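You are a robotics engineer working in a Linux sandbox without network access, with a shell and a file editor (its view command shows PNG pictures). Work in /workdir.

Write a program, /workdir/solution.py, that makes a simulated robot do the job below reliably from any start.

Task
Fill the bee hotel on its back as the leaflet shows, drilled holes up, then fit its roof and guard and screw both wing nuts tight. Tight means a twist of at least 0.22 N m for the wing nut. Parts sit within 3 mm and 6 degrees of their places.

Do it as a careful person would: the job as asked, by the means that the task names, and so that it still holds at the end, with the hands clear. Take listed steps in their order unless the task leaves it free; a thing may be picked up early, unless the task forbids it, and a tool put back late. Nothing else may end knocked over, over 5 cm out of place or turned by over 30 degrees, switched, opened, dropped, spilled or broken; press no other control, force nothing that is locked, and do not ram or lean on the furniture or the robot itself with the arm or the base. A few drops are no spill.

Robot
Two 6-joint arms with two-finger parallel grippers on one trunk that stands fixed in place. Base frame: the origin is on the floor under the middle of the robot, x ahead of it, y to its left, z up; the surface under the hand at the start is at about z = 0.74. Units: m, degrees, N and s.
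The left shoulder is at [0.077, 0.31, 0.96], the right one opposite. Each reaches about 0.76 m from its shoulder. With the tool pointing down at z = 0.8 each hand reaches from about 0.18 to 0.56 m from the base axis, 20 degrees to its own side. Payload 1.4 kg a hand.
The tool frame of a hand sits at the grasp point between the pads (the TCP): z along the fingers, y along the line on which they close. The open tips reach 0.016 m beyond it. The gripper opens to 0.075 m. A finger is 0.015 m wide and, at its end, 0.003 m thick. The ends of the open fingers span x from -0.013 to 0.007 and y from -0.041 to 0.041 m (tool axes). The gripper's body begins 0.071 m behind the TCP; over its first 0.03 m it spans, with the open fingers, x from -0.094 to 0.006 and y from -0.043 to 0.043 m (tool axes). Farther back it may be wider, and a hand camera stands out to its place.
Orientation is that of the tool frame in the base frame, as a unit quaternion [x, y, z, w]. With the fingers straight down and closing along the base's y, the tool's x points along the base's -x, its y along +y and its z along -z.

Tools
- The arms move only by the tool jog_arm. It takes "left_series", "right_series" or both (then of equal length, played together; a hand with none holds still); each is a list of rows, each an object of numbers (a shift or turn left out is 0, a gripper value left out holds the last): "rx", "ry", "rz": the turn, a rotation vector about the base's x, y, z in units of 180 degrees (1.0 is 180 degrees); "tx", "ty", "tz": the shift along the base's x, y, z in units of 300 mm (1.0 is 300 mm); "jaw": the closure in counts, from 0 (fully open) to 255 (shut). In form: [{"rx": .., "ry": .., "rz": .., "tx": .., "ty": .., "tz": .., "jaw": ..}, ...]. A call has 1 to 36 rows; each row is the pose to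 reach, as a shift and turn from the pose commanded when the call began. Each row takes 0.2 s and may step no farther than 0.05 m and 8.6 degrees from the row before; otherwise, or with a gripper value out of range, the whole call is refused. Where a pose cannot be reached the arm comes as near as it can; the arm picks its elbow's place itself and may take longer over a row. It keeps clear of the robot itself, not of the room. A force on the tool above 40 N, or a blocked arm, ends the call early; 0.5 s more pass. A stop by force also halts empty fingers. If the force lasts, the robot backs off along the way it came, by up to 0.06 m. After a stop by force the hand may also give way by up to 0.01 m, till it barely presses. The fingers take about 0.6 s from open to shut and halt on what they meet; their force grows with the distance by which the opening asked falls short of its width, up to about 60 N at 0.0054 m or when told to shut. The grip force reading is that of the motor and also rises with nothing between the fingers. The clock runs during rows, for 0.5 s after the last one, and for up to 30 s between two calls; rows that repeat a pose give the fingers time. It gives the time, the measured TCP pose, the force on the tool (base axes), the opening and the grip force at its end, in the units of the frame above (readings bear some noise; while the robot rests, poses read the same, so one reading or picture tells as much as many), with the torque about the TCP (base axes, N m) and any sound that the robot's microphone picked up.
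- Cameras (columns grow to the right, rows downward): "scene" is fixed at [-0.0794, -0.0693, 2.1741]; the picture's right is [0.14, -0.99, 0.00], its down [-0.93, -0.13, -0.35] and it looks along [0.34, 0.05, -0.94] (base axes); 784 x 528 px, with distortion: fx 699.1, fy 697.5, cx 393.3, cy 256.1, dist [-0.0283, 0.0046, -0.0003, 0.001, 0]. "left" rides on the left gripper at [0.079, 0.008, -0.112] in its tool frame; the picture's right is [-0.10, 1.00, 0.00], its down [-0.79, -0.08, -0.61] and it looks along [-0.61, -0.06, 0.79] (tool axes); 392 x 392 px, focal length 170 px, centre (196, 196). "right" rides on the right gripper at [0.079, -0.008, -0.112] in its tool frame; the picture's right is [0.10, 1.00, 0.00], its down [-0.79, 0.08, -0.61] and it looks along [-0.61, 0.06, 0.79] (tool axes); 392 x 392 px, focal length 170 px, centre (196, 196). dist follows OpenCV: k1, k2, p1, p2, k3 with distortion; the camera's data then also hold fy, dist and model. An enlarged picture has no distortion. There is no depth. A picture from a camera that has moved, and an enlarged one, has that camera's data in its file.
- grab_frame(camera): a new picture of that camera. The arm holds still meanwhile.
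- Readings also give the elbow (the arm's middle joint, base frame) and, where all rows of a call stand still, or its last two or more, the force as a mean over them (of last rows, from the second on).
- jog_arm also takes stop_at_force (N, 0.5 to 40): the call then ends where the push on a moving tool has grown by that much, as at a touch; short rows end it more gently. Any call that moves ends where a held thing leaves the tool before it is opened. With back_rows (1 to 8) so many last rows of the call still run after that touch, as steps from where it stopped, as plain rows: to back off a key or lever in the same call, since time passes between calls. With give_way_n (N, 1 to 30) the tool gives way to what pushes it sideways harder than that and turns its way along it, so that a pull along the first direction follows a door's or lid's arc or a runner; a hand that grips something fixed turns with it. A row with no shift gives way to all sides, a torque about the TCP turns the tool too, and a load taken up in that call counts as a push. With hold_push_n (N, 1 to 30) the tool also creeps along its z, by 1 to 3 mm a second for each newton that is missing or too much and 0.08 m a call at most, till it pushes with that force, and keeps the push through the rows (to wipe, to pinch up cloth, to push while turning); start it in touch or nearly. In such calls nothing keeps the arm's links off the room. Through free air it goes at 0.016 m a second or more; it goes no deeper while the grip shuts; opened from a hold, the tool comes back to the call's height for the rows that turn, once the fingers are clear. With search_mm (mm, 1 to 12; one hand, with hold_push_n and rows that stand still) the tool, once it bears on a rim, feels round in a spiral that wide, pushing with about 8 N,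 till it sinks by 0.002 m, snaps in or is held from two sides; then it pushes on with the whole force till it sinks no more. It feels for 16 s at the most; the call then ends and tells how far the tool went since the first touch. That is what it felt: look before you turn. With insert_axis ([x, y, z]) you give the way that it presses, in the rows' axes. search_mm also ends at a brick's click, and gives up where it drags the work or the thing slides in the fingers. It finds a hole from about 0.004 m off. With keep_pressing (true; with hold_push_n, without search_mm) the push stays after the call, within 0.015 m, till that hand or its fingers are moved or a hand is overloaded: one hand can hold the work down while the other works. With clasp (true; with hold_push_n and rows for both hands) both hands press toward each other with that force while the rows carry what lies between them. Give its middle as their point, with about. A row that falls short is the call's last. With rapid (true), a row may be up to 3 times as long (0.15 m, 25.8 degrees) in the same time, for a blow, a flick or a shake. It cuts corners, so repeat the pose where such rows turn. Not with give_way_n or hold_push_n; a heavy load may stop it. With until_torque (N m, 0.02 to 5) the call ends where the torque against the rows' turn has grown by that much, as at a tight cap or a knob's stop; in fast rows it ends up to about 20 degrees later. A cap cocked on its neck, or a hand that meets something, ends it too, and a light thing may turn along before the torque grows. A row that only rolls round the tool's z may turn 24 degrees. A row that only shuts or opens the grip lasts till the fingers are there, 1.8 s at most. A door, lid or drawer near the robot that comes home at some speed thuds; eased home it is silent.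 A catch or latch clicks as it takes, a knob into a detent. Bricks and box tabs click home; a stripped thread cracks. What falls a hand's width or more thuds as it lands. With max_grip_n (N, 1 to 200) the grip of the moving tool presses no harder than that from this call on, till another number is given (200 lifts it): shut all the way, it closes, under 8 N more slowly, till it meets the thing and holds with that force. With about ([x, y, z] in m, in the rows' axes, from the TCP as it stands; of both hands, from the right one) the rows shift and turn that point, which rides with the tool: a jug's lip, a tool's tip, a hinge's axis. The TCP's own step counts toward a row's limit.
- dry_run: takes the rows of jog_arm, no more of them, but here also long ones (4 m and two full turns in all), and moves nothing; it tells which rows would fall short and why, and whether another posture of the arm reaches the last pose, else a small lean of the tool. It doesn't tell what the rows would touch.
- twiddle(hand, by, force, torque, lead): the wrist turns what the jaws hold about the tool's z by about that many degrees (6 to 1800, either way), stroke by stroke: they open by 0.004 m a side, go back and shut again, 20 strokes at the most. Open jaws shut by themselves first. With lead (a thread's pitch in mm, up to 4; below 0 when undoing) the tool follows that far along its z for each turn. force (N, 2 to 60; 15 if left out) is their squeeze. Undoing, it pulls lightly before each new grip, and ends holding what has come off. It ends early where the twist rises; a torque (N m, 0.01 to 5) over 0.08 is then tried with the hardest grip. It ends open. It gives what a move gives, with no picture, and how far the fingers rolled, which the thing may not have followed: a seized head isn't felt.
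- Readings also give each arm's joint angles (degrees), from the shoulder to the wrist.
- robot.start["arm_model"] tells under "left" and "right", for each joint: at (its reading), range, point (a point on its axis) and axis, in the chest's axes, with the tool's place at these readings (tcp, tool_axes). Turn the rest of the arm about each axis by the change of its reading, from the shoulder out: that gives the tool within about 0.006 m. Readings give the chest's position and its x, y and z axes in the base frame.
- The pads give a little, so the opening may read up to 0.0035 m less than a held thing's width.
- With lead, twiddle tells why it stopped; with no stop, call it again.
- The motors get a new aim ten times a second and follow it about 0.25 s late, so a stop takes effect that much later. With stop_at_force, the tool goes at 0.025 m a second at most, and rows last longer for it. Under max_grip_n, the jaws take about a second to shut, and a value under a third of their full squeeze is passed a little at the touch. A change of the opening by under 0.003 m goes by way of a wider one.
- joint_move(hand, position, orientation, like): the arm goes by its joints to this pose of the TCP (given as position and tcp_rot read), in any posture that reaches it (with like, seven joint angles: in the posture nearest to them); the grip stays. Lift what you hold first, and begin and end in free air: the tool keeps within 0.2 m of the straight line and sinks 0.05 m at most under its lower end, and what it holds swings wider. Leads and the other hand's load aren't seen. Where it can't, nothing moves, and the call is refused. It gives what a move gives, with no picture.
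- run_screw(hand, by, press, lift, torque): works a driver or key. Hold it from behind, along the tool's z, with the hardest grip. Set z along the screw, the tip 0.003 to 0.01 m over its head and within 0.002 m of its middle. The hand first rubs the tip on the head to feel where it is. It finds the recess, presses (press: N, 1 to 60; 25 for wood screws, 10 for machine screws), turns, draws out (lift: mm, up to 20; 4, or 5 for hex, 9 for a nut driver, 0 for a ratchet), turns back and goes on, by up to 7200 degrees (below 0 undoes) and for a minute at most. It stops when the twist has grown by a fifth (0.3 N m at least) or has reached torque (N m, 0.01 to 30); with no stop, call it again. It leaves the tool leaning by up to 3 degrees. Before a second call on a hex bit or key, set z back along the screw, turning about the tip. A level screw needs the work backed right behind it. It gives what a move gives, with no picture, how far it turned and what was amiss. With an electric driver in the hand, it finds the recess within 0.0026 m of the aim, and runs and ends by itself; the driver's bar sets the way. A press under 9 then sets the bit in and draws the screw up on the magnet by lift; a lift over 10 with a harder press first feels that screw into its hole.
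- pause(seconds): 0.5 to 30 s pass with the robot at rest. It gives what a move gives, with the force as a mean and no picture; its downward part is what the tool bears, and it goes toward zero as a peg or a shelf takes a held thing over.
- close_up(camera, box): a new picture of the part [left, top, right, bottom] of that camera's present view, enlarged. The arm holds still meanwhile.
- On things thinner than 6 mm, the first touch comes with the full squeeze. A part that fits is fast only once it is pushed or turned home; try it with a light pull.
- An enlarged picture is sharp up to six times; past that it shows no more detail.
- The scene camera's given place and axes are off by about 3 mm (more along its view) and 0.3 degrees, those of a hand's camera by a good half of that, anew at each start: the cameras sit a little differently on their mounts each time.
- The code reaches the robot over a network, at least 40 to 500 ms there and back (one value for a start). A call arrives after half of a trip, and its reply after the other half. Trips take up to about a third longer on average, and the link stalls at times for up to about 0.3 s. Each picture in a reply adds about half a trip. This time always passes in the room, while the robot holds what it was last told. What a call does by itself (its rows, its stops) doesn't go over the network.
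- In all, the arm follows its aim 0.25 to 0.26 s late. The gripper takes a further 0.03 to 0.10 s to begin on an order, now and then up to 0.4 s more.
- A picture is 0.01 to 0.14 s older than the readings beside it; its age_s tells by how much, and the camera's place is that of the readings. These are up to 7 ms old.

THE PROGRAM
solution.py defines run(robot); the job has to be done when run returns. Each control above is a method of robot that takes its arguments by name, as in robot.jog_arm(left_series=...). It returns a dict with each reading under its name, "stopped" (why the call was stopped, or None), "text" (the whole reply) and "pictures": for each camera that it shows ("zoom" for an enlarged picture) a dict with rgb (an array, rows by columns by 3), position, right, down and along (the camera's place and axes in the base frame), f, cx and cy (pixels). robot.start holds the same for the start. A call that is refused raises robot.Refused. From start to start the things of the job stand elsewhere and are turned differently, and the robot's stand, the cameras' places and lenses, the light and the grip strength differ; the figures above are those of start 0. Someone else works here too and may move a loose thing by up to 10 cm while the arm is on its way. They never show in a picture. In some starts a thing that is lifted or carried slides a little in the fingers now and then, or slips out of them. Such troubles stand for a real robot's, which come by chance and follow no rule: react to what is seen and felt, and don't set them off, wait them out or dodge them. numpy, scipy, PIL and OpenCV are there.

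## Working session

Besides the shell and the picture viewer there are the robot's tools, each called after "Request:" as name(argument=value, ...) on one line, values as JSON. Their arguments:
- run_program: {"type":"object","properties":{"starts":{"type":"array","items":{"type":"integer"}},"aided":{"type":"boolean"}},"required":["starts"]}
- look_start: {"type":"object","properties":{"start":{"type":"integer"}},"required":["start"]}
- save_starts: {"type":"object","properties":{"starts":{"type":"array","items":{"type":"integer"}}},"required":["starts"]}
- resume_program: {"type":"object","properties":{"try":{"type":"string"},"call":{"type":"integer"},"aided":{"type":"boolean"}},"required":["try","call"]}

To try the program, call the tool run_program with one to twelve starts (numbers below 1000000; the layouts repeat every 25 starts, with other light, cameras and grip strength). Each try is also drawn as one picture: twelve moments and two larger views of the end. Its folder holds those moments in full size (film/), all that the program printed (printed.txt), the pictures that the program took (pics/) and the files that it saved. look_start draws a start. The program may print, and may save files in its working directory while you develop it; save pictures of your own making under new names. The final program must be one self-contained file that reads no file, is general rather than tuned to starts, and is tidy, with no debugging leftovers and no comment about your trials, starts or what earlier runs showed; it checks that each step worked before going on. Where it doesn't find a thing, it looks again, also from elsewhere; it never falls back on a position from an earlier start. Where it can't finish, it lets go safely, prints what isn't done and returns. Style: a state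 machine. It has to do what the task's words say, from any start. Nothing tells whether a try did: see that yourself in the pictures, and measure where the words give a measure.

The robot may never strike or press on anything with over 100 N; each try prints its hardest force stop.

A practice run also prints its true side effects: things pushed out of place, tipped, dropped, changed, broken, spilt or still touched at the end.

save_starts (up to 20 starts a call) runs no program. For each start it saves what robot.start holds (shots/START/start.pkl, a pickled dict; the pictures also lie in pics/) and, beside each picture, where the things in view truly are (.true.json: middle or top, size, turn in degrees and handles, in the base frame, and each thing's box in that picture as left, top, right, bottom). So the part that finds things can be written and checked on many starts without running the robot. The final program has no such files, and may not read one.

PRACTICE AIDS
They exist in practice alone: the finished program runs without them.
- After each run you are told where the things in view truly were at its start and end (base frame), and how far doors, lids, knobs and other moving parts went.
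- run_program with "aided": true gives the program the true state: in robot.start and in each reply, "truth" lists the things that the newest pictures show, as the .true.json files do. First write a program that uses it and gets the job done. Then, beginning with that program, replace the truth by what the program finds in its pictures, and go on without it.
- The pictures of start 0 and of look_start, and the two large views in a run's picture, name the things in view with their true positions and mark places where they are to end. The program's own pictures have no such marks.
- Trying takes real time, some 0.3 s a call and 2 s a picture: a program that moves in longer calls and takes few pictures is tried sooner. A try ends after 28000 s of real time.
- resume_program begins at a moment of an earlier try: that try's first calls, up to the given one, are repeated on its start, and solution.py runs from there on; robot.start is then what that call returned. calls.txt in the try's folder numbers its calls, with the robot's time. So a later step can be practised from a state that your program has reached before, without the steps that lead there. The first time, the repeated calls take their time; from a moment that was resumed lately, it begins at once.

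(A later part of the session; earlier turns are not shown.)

```bash
cd /workdir && diff -rq src src_038 | grep -v pyc
cat src/find.py
```

```text
Files src/handle.py and src_038/handle.py differ
Files src/scout.py and src_038/scout.py differ
Files src/things.py and src_038/things.py differ
from plan import *

FIELD = (vec(0.17, -0.74), vec(0.87, 0.74))
LEVEL_STEP = TRAY - TABLE
VIEW_SLACK = 0.0015


class Thing(Body):
    """One of the things on the table, where it was last seen. A fitted part has its seat in the case's frame."""

    def __init__(self, kind, T, quality=1.0):
        super().__init__(kind.shape, T)
        self.kind, self.quality, self.seat = kind, quality, None

    @property
    def support(self):
        """The height at which a piece of the hotel rests."""
        return TABLE if self.seat is None else TABLE + self.seat[2, 3]

    @property
    def tilted(self):
        return self.T[2, 2] < math.cos(math.radians(2.5))


@functools.lru_cache(None)
def outline(kind, posture):
    """What shows from above at a posture's level, from the middle: its sides (points and directions) and its faces."""
    R, _, level = kind.postures[posture]
    T = kind.resting(R, 0, 0, 0)
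    eye = apply(inv(T), 50 * Z)
    points, tangents = kind.shape.edges(eye)
    keep = (kind.shape.entry(eye, points, -0.0003) >= 1) & (np.abs(tangents @ R[2]) < 0.5)
    points, tangents = apply(T, points[keep]), tangents[keep] @ R.T
    keep = np.abs(points[:, 2] - level) < 0.0095
    points, angles = points[keep], np.degrees(np.arctan2(tangents[keep, 1], tangents[keep, 0]))
    lengthwise = np.abs(wrap(angles, 180)) < 45
    sides = [lengthwise, ~lengthwise]
    if kind.shape.radius < 0.05:
        sides = [side & (way * points[:, 1 - k] > 0) for k, side in enumerate(sides) for way in (-1, 1)]
    steps = np.linspace(-kind.shape.radius, kind.shape.radius, 45)
    grid = np.stack([*(a.ravel() for a in np.meshgrid(steps, steps)), np.full(len(steps) ** 2, max(level - 0.004, 0.001))], 1)
    grid = grid[(Body(kind.shape, T).distance(grid) < 0) & (np.linalg.norm(grid[:, None] - points, axis=2).min(1) < 0.02)]
    return [(some(points[side], 80), some(angles[side], 80)) for side in sides if side.any()], some(grid, 40)


def best_views(views, body, others, count):
    """The sharpest pictures of a body, each from a place of its own."""
    probes = apply(body.T, some(body.shape.points, 20))
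    ranked = []
    for view in views:
        sight = body.middle - view.eye
        uv = view.project(probes)
        inside = ((uv > 0) & (uv < view.size)).all(1).mean()
        if inside > 0.2:
            ranked.append((inside ** 3 * math.sqrt(view.f) * -sight[2] / norm(sight) ** 3, view))
    ranked = sorted(ranked, key=lambda entry: -entry[0])[:4 * count]
    ranked = sorted(((worth * view.shows(probes, others).mean() ** 2, view) for worth, view in ranked), key=lambda entry: -entry[0])
    chosen = []
    for worth, view in ranked:
        if worth > 0.2 / count * ranked[0][0] and all(norm(view.eye - other.eye) > 0.02 for other in chosen):
            chosen.append(view)
    return chosen[:count]


def overlap(a, b, depth=0.003):
    """Whether two bodies take the same room."""
    apart = norm(a.middle - b.middle)
    if apart > a.shape.radius + b.shape.radius:
        return False
    if a.shape is b.shape and apart < 1.5 * a.shape.half.min():
        return True
    return any(other.distance(np.vstack([apply(one.T, one.shape.points), one.middle])).min() < -depth
               for one, other in ((a, b), (b, a)))


def leanings(kind, T):
    """Poses near T in which a small thing is propped up on something."""
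    body = Body(kind.shape, T)
    if kind in DRILLED:
        top = vec(*body.middle[:2], body.top)
        return [turned(T, turn(turn(Z, way) @ X, 13), top) for way in range(0, 360, 60)]
    if kind is NUT:
        return [kind.resting(turn(Z, yaw) @ turn(Y, 45), *body.middle[:2], body.bottom) for yaw in range(0, 360, 20)]
    if kind in PIPES and abs(T[2, 2]) < 0.5:
        return [kind.resting(turn(cross(T[:3, 2], Z), pitch) @ T[:3, :3], *body.middle[:2], TABLE)
                for pitch in (-42, -22, 22, 42)]
    return []


def nut_poses(T, thorough):
    """The ways in which a nut may rest that looks as if it were at T; if thorough, at every turn."""
    body = Body(NUT.shape, T)
    if T[2, 2] > 0.9:
        turns = [turn(Z, heading(T[:, 0]) + yaw) for yaw in (range(0, 180, 20) if thorough else [0])]
    else:
        turns = [turn(Z, heading(T[:, 2]) + 90 + yaw) @ R for R in (*ON_A_WING, ON_BOTH_WINGS)
                 for yaw in (range(0, 360, 20) if thorough else [0])]
    return [NUT.resting(R, *body.middle[:2], body.bottom) for R in turns]


def has_room(thing, others):
    return not any(overlap(thing, other) for other in others if other.kind not in GROUND)


def tint_seen(views, thing, others):
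    """How far the thing's surface shows the tint of its kind; glints count little."""
    shares = []
    for view in views:
        points = apply(thing.T, visible_edges(view, thing, others)[0])
        if len(points) > 4:
            u, v = np.clip(view.project(thing.middle + 0.75 * (points - thing.middle)), 0, view.size - 1).astype(int).T
            weights = np.where(view.tone[v, u].min(1) > 0.76, 0.3, 1.0)
            shares.append(np.average(tint_share(view.tone[v, u], thing.kind.tint), weights=weights))
    return (np.mean(shares) + max(shares)) / 2 if shares else 0.0


class Finder:
    """Finds things in a set of pictures: outlines laid on plans suggest places, edge fits confirm them."""

    def __init__(self, views, low=FIELD[0], high=FIELD[1], cell=0.0015):
        self.views, self.low, self.high, self.cell, self.plans = views, low, high, cell, {}

    def plan(self, z):
        step = round((z - TABLE - 0.002) / LEVEL_STEP)
        if step not in self.plans:
            self.plans[step] = Plan(self.views, TABLE + 0.002 + step * LEVEL_STEP, self.low, self.high, self.cell)
        return self.plans[step]

    def open_ground(self, plan, kind, support, known):
        """1 where the thing's middle may be when it rests at this height, else 0."""
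        ground = np.ones(plan.x.shape, np.float32)
        inside = -ground
        for case in (thing for thing in known if thing.kind is CASE and support > TRAY):
            plan.blank(ground, case)
            return 1 - ground
        for thing in known:
            if thing.kind is CASE and kind is BENCH:
                ground[plan.y < thing.middle[1] + CASE.shape.half[1]] = 0
            if thing.kind not in GROUND:
                plan.blank(ground, thing)
                continue
            x, y = (np.float32(a * plan.x[:, :1] + c) + np.float32(b * plan.y[:1]) for a, b, _, c in inv(thing.T)[:2])
            inside = np.maximum(inside, np.minimum(TRAY_HALF[0] - np.abs(x), TRAY_HALF[1] - np.abs(y)))
            if thing.kind is BENCH:
                front, left = {LEAFLET: (0.2, 0.1), BOARD: (TABLE_FRONT + 0.17, -0.45)}.get(kind, (TABLE_FRONT, TABLE_LEFT))
                ground[(x < front - 0.005) | (y > left - 0.02) | (y < TABLE_RIGHT + 0.02)] = 0
        return ground * (inside > -0.6 * kind.shape.radius if support == TRAY else inside < 0.3 * kind.shape.radius)

    def suggestions(self, kind, known, count, supports=(TABLE, TRAY)):
        """For each posture the poses at which the outline is met best, on all its sides."""
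        found = []
        for posture, (R, yaws, level) in enumerate(kind.postures):
            sides, faces = outline(kind, posture)
            here = []
            for support in supports if kind.shape.radius < 0.15 else (TABLE,):
                plan = self.plan(support + level)
                along = functools.lru_cache(None)(plan.along)
                tint = None if kind.tint is None else plan.tinted(kind.tint)
                best, which = np.full(plan.x.shape, -1, np.float32), np.zeros(plan.x.shape, np.float32)
                for yaw in yaws:
                    spin = turn(Z, yaw).T
                    scores = [plan.mean_over([along(round((a + yaw) / 12) * 12 % 180) for a in angles], points @ spin)
                              for points, angles in sides]
                    score = (sum(scores) / len(scores) + functools.reduce(np.minimum, scores)) / 2
                    if tint is not None:
                        score += 0.5 * plan.mean_over([tint] * len(faces), faces @ spin)
                    which[score > best] = yaw
                    best = np.maximum(best, score)
                best *= self.open_ground(plan, kind, support, known)
                here += [(score, kind.resting(turn(Z, which[at]) @ R, *plan.place(at)[:2], support))
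                         for score, at in peaks(best, max(0.008, 0.07 * kind.shape.radius) / self.cell, count) if score > 0]
            found += sorted(here, key=lambda entry: -entry[0])[:count]
        return found

    def confirm(self, kind, T, known, thorough=False):
        """The thing as the sharpest pictures show it near this pose: flat on what is under it, or else tilted.

        Being thorough means trying a nut at every turn, and a filling leaning every way."""
        guess = Body(kind.shape, T)
        solid = [thing for thing in known if thing.kind not in GROUND]
        fixed = kind in (BENCH, BOARD, LEAFLET)
        views = best_views(self.views, guess, solid, 8 if fixed else 4)
        if not views:
            return Thing(kind, T, 0.0)
        reach = min(0.008, 0.2 * kind.shape.radius)
        top = vec(*guess.middle[:2], guess.top)

        def fitted(start, up, tilt):
            prior = spread(0.008, up, tilt, 8, pivot=top - start[:3, 3])
            fit = fit_edges(views, kind.shape, start, prior, reach, solid, slack=VIEW_SLACK)
            return fit_edges(views, kind.shape, start, prior, reach, solid, fit.T, VIEW_SLACK) if fit.quality > 0.4 else fit

        starts = nut_poses(T, thorough) if kind is NUT else [T]
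        best = max((fitted(start, 0.002 if kind is NUT else 0.0007, 0.3) for start in starts), key=lambda fit: fit.quality)
        if not fixed and best.quality > 0.3 - 0.1 * thorough and len(views) > 1:
            starts = [best.T] + (leanings(kind, best.T) if thorough else [])
            tilted = max((fitted(start, 0.004, 6) for start in starts), key=lambda fit: fit.quality)
            if tilted.quality > best.quality + 0.06:
                best = tilted
        thing = Thing(kind, best.T, best.quality * min(1.0, best.seen / 0.5) - 0.12 * (len(views) == 1))
        if kind.tint is not None and kind.shape.radius < 0.05:
            thing.quality += 0.6 * (min(tint_seen(views, thing, solid), 0.8) - 0.7)
        return thing

    def sole(self, kind, known, count=5):
        """The best match for a large thing of which there is just one."""
        found = [(score, self.confirm(kind, T, known)) for score, T in self.suggestions(kind, known, count)]
        for _, thing in found:
            thing.quality -= 0.2 * (kind not in FIXED and not has_room(thing, known))
        return max(found, key=lambda entry: entry[0] + entry[1].quality, default=(0, None))[1]

    def again(self, thing, known, hotel=()):
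        """The best match for a thing that was seen near here before. A piece of the hotel takes the others along."""
        def confirmed(T, thorough):
            riders = [Thing(part.kind, T @ inv(thing.T) @ part.T) for part in hotel if part is not thing]
            return self.confirm(thing.kind, T, known + riders, thorough)

        found = [confirmed(thing.T, False)]
        if found[0].quality < 0.72 or thing.kind is NUT and thing.tilted:
            for _, T in self.suggestions(thing.kind, known, 3, (thing.support,) if hotel else (TABLE, TRAY)):
                reversed_ = hotel and T[:3, 0] @ thing.T[:3, 0] < 0
                found.append(confirmed(T @ pose(turn(Z, 180)) if reversed_ else T, True))
        return max(found, key=lambda match: match.quality)

    def small(self, wanted, known, supports=(TABLE, TRAY)):
        """Up to the wanted number of each kind. Clear matches come first and then hide the doubtful ones."""
        found = []
        for least, more in ((0.74, 3), (0.64, 6), (0.54, 10))[:3 if TABLE in supports else 2]:
            candidates = []
            for kind, count in wanted.items():
                missing = count - sum(thing.kind is kind for thing in found)
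                tried = []
                suggested = self.suggestions(kind, known + found, 2 * missing + more, supports) if missing else ()
                for _, T in sorted(suggested, key=lambda entry: -entry[0]):
                    guess = Body(kind.shape, T)
                    if not any(norm((guess.middle - other.middle)[:2]) < 0.005 and T[2, 2] == other.T[2, 2]
                               and abs(T[2, 3] - other.T[2, 3]) < 0.012 for other in tried):
                        tried.append(guess)
                        candidates.append(self.confirm(kind, T, known + found, more > 3 and len(tried) <= missing + 3))
            for thing in sorted(candidates, key=lambda thing: -thing.quality):
                if (thing.quality > max(least, 0.68 * (thing.kind in DIVIDERS)) and sum(other.kind is thing.kind for other in found) < wanted[thing.kind]
                        and has_room(thing, known + found)):
                    found.append(thing)
        return found

    def specks(self, known):
        """Places on the table where something shows besides the known things, the plainest first."""
        plan = Plan(self.views, TRAY + 0.002, self.low, self.high, self.cell, [thing for thing in known if thing.kind not in GROUND])
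        ground = np.maximum(*(self.open_ground(plan, NUT, support, known) for support in (TABLE, TRAY)))
        return [plan.place(at) + 0.007 * Z for score, at in peaks(plan.detail() * ground, 0.04 / self.cell, 40) if score > 0.35]
```

```bash
cd /workdir && sed -n 24,36p src/plan.py; sed -n 58,68p src/plan.py; sed -n 55,62p src/shape.py; sed -n 90,98p src/things.py; sed -n 119,127p src/things.py; cat exp/sub.py; grep -n "on_level\|angle_between" -r src/*.py exp/devrun.py exp/t74.py exp/replay.py | cut -c1-80
```

```text
    def add(self, view, others, total, colour, edges):
        rough = np.stack([self.x[::8, ::8], self.y[::8, ::8], np.full_like(self.x[::8, ::8], self.z)], -1)
        uv = view.project(rough)
        near = np.linalg.norm(rough - view.eye, axis=2) < 2.2 * (view.eye[2] - self.z)
        rows, columns = np.nonzero(near & (uv > 0).all(2) & (uv < view.size).all(2))
        if not len(rows):
            return
        part = tuple(slice(max(8 * k.min() - 8, 0), 8 * k.max() + 8) for k in (rows, columns))
        sight = (np.stack([self.x[part], self.y[part], np.full_like(self.x[part], self.z)], -1) - view.eye).astype(np.float32)
        local = cv2.transform(sight, view.T[:3, :3].T)
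        depth = np.maximum(local[..., 2], 0.03)
        uv = (view.f * local[..., :2] / depth[..., None] + view.centre).astype(np.float32)
        steep = -sight[..., 2] / np.sqrt(cv2.transform(sight * sight, np.ones((1, 3))))
    def detail(self):
        """How much each cell's neighbourhood changes in every direction; lines, grain and shadows count little."""
        colour = self.colour.astype(np.float32)
        shown = cv2.erode(colour.any(2).astype(np.float32), np.ones((5, 5)))
        colour += 2 * (colour - colour.mean(2, keepdims=True))
        dx, dy = (cv2.Sobel(colour, cv2.CV_32F, *order) for order in ((0, 1), (1, 0)))
        xx, yy, xy = (cv2.GaussianBlur((a * b).sum(2) * shown, (0, 0), 0.006 / self.cell) for a, b in ((dx, dx), (dy, dy), (dx, dy)))
        return np.sqrt(np.maximum(xx + yy - np.hypot(xx - yy, 2 * xy), 0))

    def along(self, degrees):
        """For each cell, how clearly an edge runs through it in this direction."""
    def spheres(self):
        """Its outer corners and balls that fill it, as rows of x, y, z and radius."""
        step = max(0.008, self.radius / 7)
        low, high = self.corners.min(0), self.corners.max(0)
        axes = [np.linspace(a + min(step, b - a) / 2, b - min(step, b - a) / 2, round((b - a) / step + 0.5)) for a, b in zip(low, high)]
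        grid = np.stack(np.meshgrid(*axes), -1).reshape(-1, 3)
        grid = grid[self.distance(grid) < 0]
        balls = np.column_stack([grid, np.minimum((grid - low).min(1), (high - grid).min(1)).clip(0, step / 2)])
def guard_shape():
    s = Shape(0.005)
    outer, inner, bar = (0.0868, 0.0719), (0.0712, 0.0602), 0.009
    for z in (0, GUARD_PLATE):
        s.path([(a * outer[0], b * outer[1]) for a, b in ((1, 1), (-1, 1), (-1, -1), (1, -1), (1, 1))], z)
        for b in (-1, 1):
            s.path([(a * inner[0], b * y) for a, y in ((1, bar), (-1, bar), (-1, inner[1]), (1, inner[1]), (1, bar))], z)
    for a in (-1, 1):
        s.box(a * inner[0], a * outer[0], -outer[1], outer[1], 0, GUARD_PLATE, False)

def tray_shape():
    s = Shape(0.006)
    s.box(-TRAY_HALF[0], TRAY_HALF[0], -TRAY_HALF[1], TRAY_HALF[1], 0, TRAY - TABLE)
    for x, radius, row in ((-0.119, 0.004, np.arange(-0.121, 0.12, 0.048)), (-0.053, 0.007, np.arange(-0.063, 0.12, 0.058))):
        for y in row:
            s.cylinder(x, y, radius, 0.008, 0.018)
            s.ring(x, y, 0.018, radius)
    for x in (0.08, 0.135):
def sub(f,*pairs):
    f='/workdir/'+f; s=open(f).read()
    for a,b in zip(pairs[::2],pairs[1::2]):
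        assert s.count(a)>=1,(f,a)
        s=s.replace(a,b)
    open(f,'w').write(s)
src/cam.py:61:    def on_level(self, uv, z):
src/geom.py:55:def angle_between(a, b):
exp/devrun.py:30:def where(t): return '%s (%.3f %.3f %.3f) yaw %.0f tilt %.0f'%(
exp/devrun.py:77:    log('    found',', '.join('%s(%.3f %.3f t%.0f q%.2f)'%(t.ki
exp/devrun.py:94:        rel=t.release; log('    plan',t.arm.side[0],where(t.thi
```

```bash
cd /workdir; ls; wc -l src/*; awk 'length>120{print FILENAME":"FNR": "$0}' src/*.py
```

```text
exp
final.py
pics
runs
shots
solution.py
src
src_028
src_031
src_032
src_034
src_035
src_038
start0
t1.py
v
      0 src/__pycache__
    263 src/arm.py
     56 src/calib.py
     88 src/cam.py
    250 src/find.py
    115 src/fit.py
    140 src/geom.py
    263 src/handle.py
     15 src/head.txt
    249 src/job.py
     62 src/kin.py
    138 src/kinds.py
     89 src/plan.py
    322 src/planner.py
    388 src/scout.py
    139 src/shape.py
    204 src/things.py
    185 src/world.py
   2966 total
## Context 8 (from 20:05): memory cut, specks fallback, exp/build.py -> final.py (copy to solution.py for validation), exp/sv.py = recorded surveys (dataset(name)), t34 = detection test
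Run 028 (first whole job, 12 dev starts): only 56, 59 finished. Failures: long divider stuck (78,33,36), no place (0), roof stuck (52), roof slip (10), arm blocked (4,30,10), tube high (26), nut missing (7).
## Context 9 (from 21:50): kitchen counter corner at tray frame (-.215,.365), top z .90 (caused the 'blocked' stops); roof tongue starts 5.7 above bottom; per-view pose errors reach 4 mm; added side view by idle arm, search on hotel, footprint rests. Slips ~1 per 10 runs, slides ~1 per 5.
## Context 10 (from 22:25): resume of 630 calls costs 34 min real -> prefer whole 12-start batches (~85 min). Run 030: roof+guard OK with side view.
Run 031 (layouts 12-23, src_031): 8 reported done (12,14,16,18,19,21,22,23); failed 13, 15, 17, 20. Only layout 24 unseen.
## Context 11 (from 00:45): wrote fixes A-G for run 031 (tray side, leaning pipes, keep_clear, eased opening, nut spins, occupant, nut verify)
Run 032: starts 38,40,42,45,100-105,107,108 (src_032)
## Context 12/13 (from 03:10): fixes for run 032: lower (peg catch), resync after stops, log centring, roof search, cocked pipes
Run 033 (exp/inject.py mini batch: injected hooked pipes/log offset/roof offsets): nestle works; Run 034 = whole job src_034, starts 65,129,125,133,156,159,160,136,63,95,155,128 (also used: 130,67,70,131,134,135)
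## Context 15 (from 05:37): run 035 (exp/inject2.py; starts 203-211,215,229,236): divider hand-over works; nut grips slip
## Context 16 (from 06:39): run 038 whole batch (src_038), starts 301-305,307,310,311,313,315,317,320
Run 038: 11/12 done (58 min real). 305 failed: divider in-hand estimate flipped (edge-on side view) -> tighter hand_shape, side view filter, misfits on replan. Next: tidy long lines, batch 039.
src/find.py:41:     grid = np.stack([*(a.ravel() for a in np.meshgrid(steps, steps)), np.full(len(steps) ** 2, max(level - 0.004, 0.001))], 1)
src/find.py:42:     grid = grid[(Body(kind.shape, T).distance(grid) < 0) & (np.linalg.norm(grid[:, None] - points, axis=2).min(1) < 0.02)]
src/find.py:57:     ranked = sorted(((worth * view.shows(probes, others).mean() ** 2, view) for worth, view in ranked), key=lambda entry: -entry[0])
src/find.py:145:                 front, left = {LEAFLET: (0.2, 0.1), BOARD: (TABLE_FRONT + 0.17, -0.45)}.get(kind, (TABLE_FRONT, TABLE_LEFT))
src/find.py:171:                          for score, at in peaks(best, max(0.008, 0.07 * kind.shape.radius) / self.cell, count) if score > 0]
src/find.py:191:             return fit_edges(views, kind.shape, start, prior, reach, solid, fit.T, VIEW_SLACK) if fit.quality > 0.4 else fit
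src/find.py:194:         best = max((fitted(start, 0.002 if kind is NUT else 0.0007, 0.3) for start in starts), key=lambda fit: fit.quality)
src/find.py:241:                 if (thing.quality > max(least, 0.68 * (thing.kind in DIVIDERS)) and sum(other.kind is thing.kind for other in found) < wanted[thing.kind]
src/find.py:248:         plan = Plan(self.views, TRAY + 0.002, self.low, self.high, self.cell, [thing for thing in known if thing.kind not in GROUND])
src/find.py:250:         return [plan.place(at) + 0.007 * Z for score, at in peaks(plan.detail() * ground, 0.04 / self.cell, 40) if score > 0.35]
src/fit.py:53:     return np.take_along_axis(offsets, best, 1), sharp ** 2 / (sharp ** 2 + 0.014 ** 2) * (1 + np.minimum(sharp, 0.1) * 3)
src/handle.py:38:             if norm(difference(above, arm.T)) > 0.05 or arm is not self.crew.active or abs(arm.gap - transfer.gap) > 0.002:
src/handle.py:50:         """Shut the fingers and lift the thing clear of its pegs. A skewed pinch is light until the thing is free to turn."""
src/handle.py:91:         """Lower the load along a line of tool poses, feeling for the way in where it catches; False if it stays stuck."""
src/handle.py:98:             mark = max([bottom, level - STEP] + [catch - PRESS for catch in place.catches if catch - PRESS < level - 0.001])
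src/handle.py:123:         """Steer the load over its place by sight and lower it; False if it or the case has moved and a new plan is due."""
src/handle.py:133:         high = max(height for height in top + vec(0, 0.01, 0.02) if height == top or joint_margin(arm.joints(line(height))) > 2)
src/handle.py:229:             return pose(tool_axes(heading(nut.middle - ARM_BASE[arm.side]), 0, -roll), nut.T[:3, 3] + (NUT_GRIP + height) * Z)
src/handle.py:232:             return arm.led([hand(roll, height) for roll in np.linspace(start, end, math.ceil(abs(end - start) / step) + 1)])
src/kinds.py:26:             for depth, beyond, cost in ((0.004, 0.008, 0.4), (0.008, 0.011, 0.8), (0.018, 0.0105, 0.2), (0.018, 0.006, 0.0))]
src/kinds.py:40:     return grips + [Grip(LENGTH, (x, -LENGTH / 2, 0), way, slant, 0.013 + slant / 16000, 6 - abs(x) * 80, pose(ON_EDGE.T))
src/kinds.py:41:                     for x in (-0.05, -0.035, -0.02, 0.02, 0.035, 0.05) for way in (0, 180) for slant in range(0, 51, 10)]
src/kinds.py:67:     grips += [Grip(0.0354, (0, 0, 0.0135), 90, way * slant, 0.0125, 10) for way in (-1, 1) for slant in range(50, 141, 10)]
src/kinds.py:99: CASE = Kind("case", case_shape(), [(UPRIGHT, range(0, 180, 6), RIM)], (0.1, -0.02), case_grips(), weight=5.4, squeeze=60)
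src/kinds.py:100: LONG_DIVIDER = Kind("long divider", divider_shape(0.0735, True), DIVIDER_POSTURES, None, divider_grips(), 2, weight=0.3, squeeze=55)
src/kinds.py:101: SHORT_DIVIDER = Kind("short divider", divider_shape(0.0625, False), DIVIDER_POSTURES, None, divider_grips(), 2, weight=0.3, squeeze=55)
src/kinds.py:104: BLOCK = Kind("drilled block", block_shape(), [(UPRIGHT, HALF_TURN, LENGTH), (LYING, HALF_TURN, 0.029), (ON_EDGE, HALF_TURN, 0.051)],
src/kinds.py:106: LOG = Kind("birch log", log_shape(), round_postures(0.025), None, top_grips({0: 0.05}, BOTH_ENDS), 24, weight=0.6, squeeze=35)
src/kinds.py:107: ROOF = Kind("roof", roof_shape(), [(UPRIGHT, range(0, 360, 4), ROOF_TOP)], (-0.3, 0.0), roof_grips(), weight=2.0, squeeze=55)
src/kinds.py:110: NUT = Kind("wing nut", nut_shape(), [(UPRIGHT, HALF_TURN, 0.014), (turn(X, 107), range(0, 360, 15), 0.009)], (0.03, 0.25),
src/kinds.py:118:     catch on the case at the levels in `catches`. It may be let go at any of the heights in `releases` above its place."""
src/kinds.py:138:           *(Place(NUT, (a * STUD_X, 0, RIM + GUARD_PLATE), 0.0008, [STUD_TOP], [0.006], range(0, 180, 15)) for a in (1, -1))]
src/plan.py:32:         sight = (np.stack([self.x[part], self.y[part], np.full_like(self.x[part], self.z)], -1) - view.eye).astype(np.float32)
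src/plan.py:64:         xx, yy, xy = (cv2.GaussianBlur((a * b).sum(2) * shown, (0, 0), 0.006 / self.cell) for a, b in ((dx, dx), (dy, dy), (dx, dy)))
src/planner.py:121:         lying = [(R @ same, None, 2.5 * REGRIP_COST) for R, _, _ in kind.postures[1:] for same in (UPRIGHT, turn(Z, 180))]
src/planner.py:125:             for spot, spot_cost in self.world.spots(arm, thing, min(radius, SMALL), 6 if radius < SMALL else 40) if postures else ():
src/planner.py:135:             room[:, :len(others)] += FAR_OFF * np.array([other.kind in GROUND for other in others]) * (room[:, :len(others)] > 0)
src/planner.py:148:         """For each pose of the case, the strain of bringing the roof there; it is too large to be set down on the way."""
src/planner.py:274:                 crowding, blockers = self.world.crowding(hands[k].reshape(-1, 4, 4)[chosen], arm.spheres(gap), self.world.without(), thing)
src/planner.py:285:         """How one arm passes its load to the other: the load's pose in the air, the new grip and that hand's pose on it."""
src/planner.py:290:         grips = [(grip, same @ grip.T) for grip in kind.grips if grip.width < giver.load.width for same in kind.symmetries]
src/planner.py:294:         room = gaps(hands, taker.spheres(PASSING_GAP), [Body(WRIST.shape, hold), Body(giver.body.shape, hold)], 0.04).min(1)
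src/planner.py:295:         costs = effort(giver, poses @ hold)[:, None] + effort(taker, poses[:, None] @ hands) + excess(-room, -0.04, 0.01)
src/scout.py:29:         return [Thing(WRIST, self.active.T), *(Thing(self.active.load.thing.kind, body.T) for body in self.active.held())]
src/scout.py:76:                                if norm(other.middle - body.middle) < other.shape.radius + 0.1] or [probes[:, 0] < 0], 0).mean()
src/scout.py:99:         return fit_edges([view], CASE.shape, guess, prior, 0.004, start=fit_edges([view], CASE.shape, guess, prior, 0.009).T)
src/scout.py:150:         found = max(([s for s in found if s.case[:3, 0] @ one.case[:3, 0] > 0.97] for one in found), key=len, default=[])
src/scout.py:184:         """Add the missing things that the pictures show on the table or the hotel, then look closely at other specks."""
src/scout.py:279:         """The other arm's picture of the load over the hotel, if it gets one. The hotel in it tells where it was taken."""
src/scout.py:302:         views, others = [arm.look(body.middle, 2.3 * body.shape.radius + 0.01), *beside], self.world.solids() + [arm.body]
src/scout.py:307:             prior = spread((0.001 * give, 0.0015), 0.001 * give, (skew, 0.7 * give * len(views)), skew, arm.T[:3, :3], pivot)
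src/scout.py:312:         holds = [load.gripped @ pose(turn(Z, spin)) for spin in (0, -11, 11, -22, 22)[:5 if load.thing.kind is NUT else 1]]
src/scout.py:333:             starts = [shifted(part.T, step * way) @ turned(np.eye(4), R, part.shape.middle) for step in steps for R in turns]
src/shape.py:59:         axes = [np.linspace(a + min(step, b - a) / 2, b - min(step, b - a) / 2, round((b - a) / step + 0.5)) for a, b in zip(low, high)]
src/things.py:96:             s.path([(a * inner[0], b * y) for a, y in ((1, bar), (-1, bar), (-1, inner[1]), (1, inner[1]), (1, bar))], z)
src/things.py:123:     for x, radius, row in ((-0.119, 0.004, np.arange(-0.121, 0.12, 0.048)), (-0.053, 0.007, np.arange(-0.063, 0.12, 0.058))):
src/things.py:162:             s.solid([(x, side * (gap_mm / 2000 + y), z) for z, x0, x1, thick in pair for x in (x0, x1) for y in (0, thick)])
src/world.py:123:         stays = np.array([other.kind in (*FIXED, CASE) or other.seat is not None or other is target for other in others] + [True])
src/world.py:130:         """Level, free places in easy reach of the arm where a thing of this radius can be set down, with their costs."""
src/world.py:135:         keep = (np.abs(away - 0.41) < 0.17) & (np.minimum(x - TABLE_FRONT, np.minimum(TABLE_LEFT - y, y - TABLE_RIGHT)) > radius + 0.03)
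src/world.py:141:         disc = np.array([(a, b, PROBE + 0.001, PROBE) for a in steps for b in steps if math.hypot(a, b) < radius + PROBE])
src/world.py:155:         """Corners of a way for the arm to these joint angles: up, across above everything, and down. None if there is none."""
src/world.py:160:         middle = arm.station(0.3, -MIRROR[arm.side] * heading(arm.tool((arm.q + goal) / 2)[:3, 3] - ARM_BASE[arm.side]), 20, 1.12)
src/world.py:166:                 needed = [min(0.018, room[0, k] - 0.002, room[-1, k] - 0.002) if other.kind in (*FIXED, WRIST) else 0.018wc: src/__pycache__: Is a directory
```

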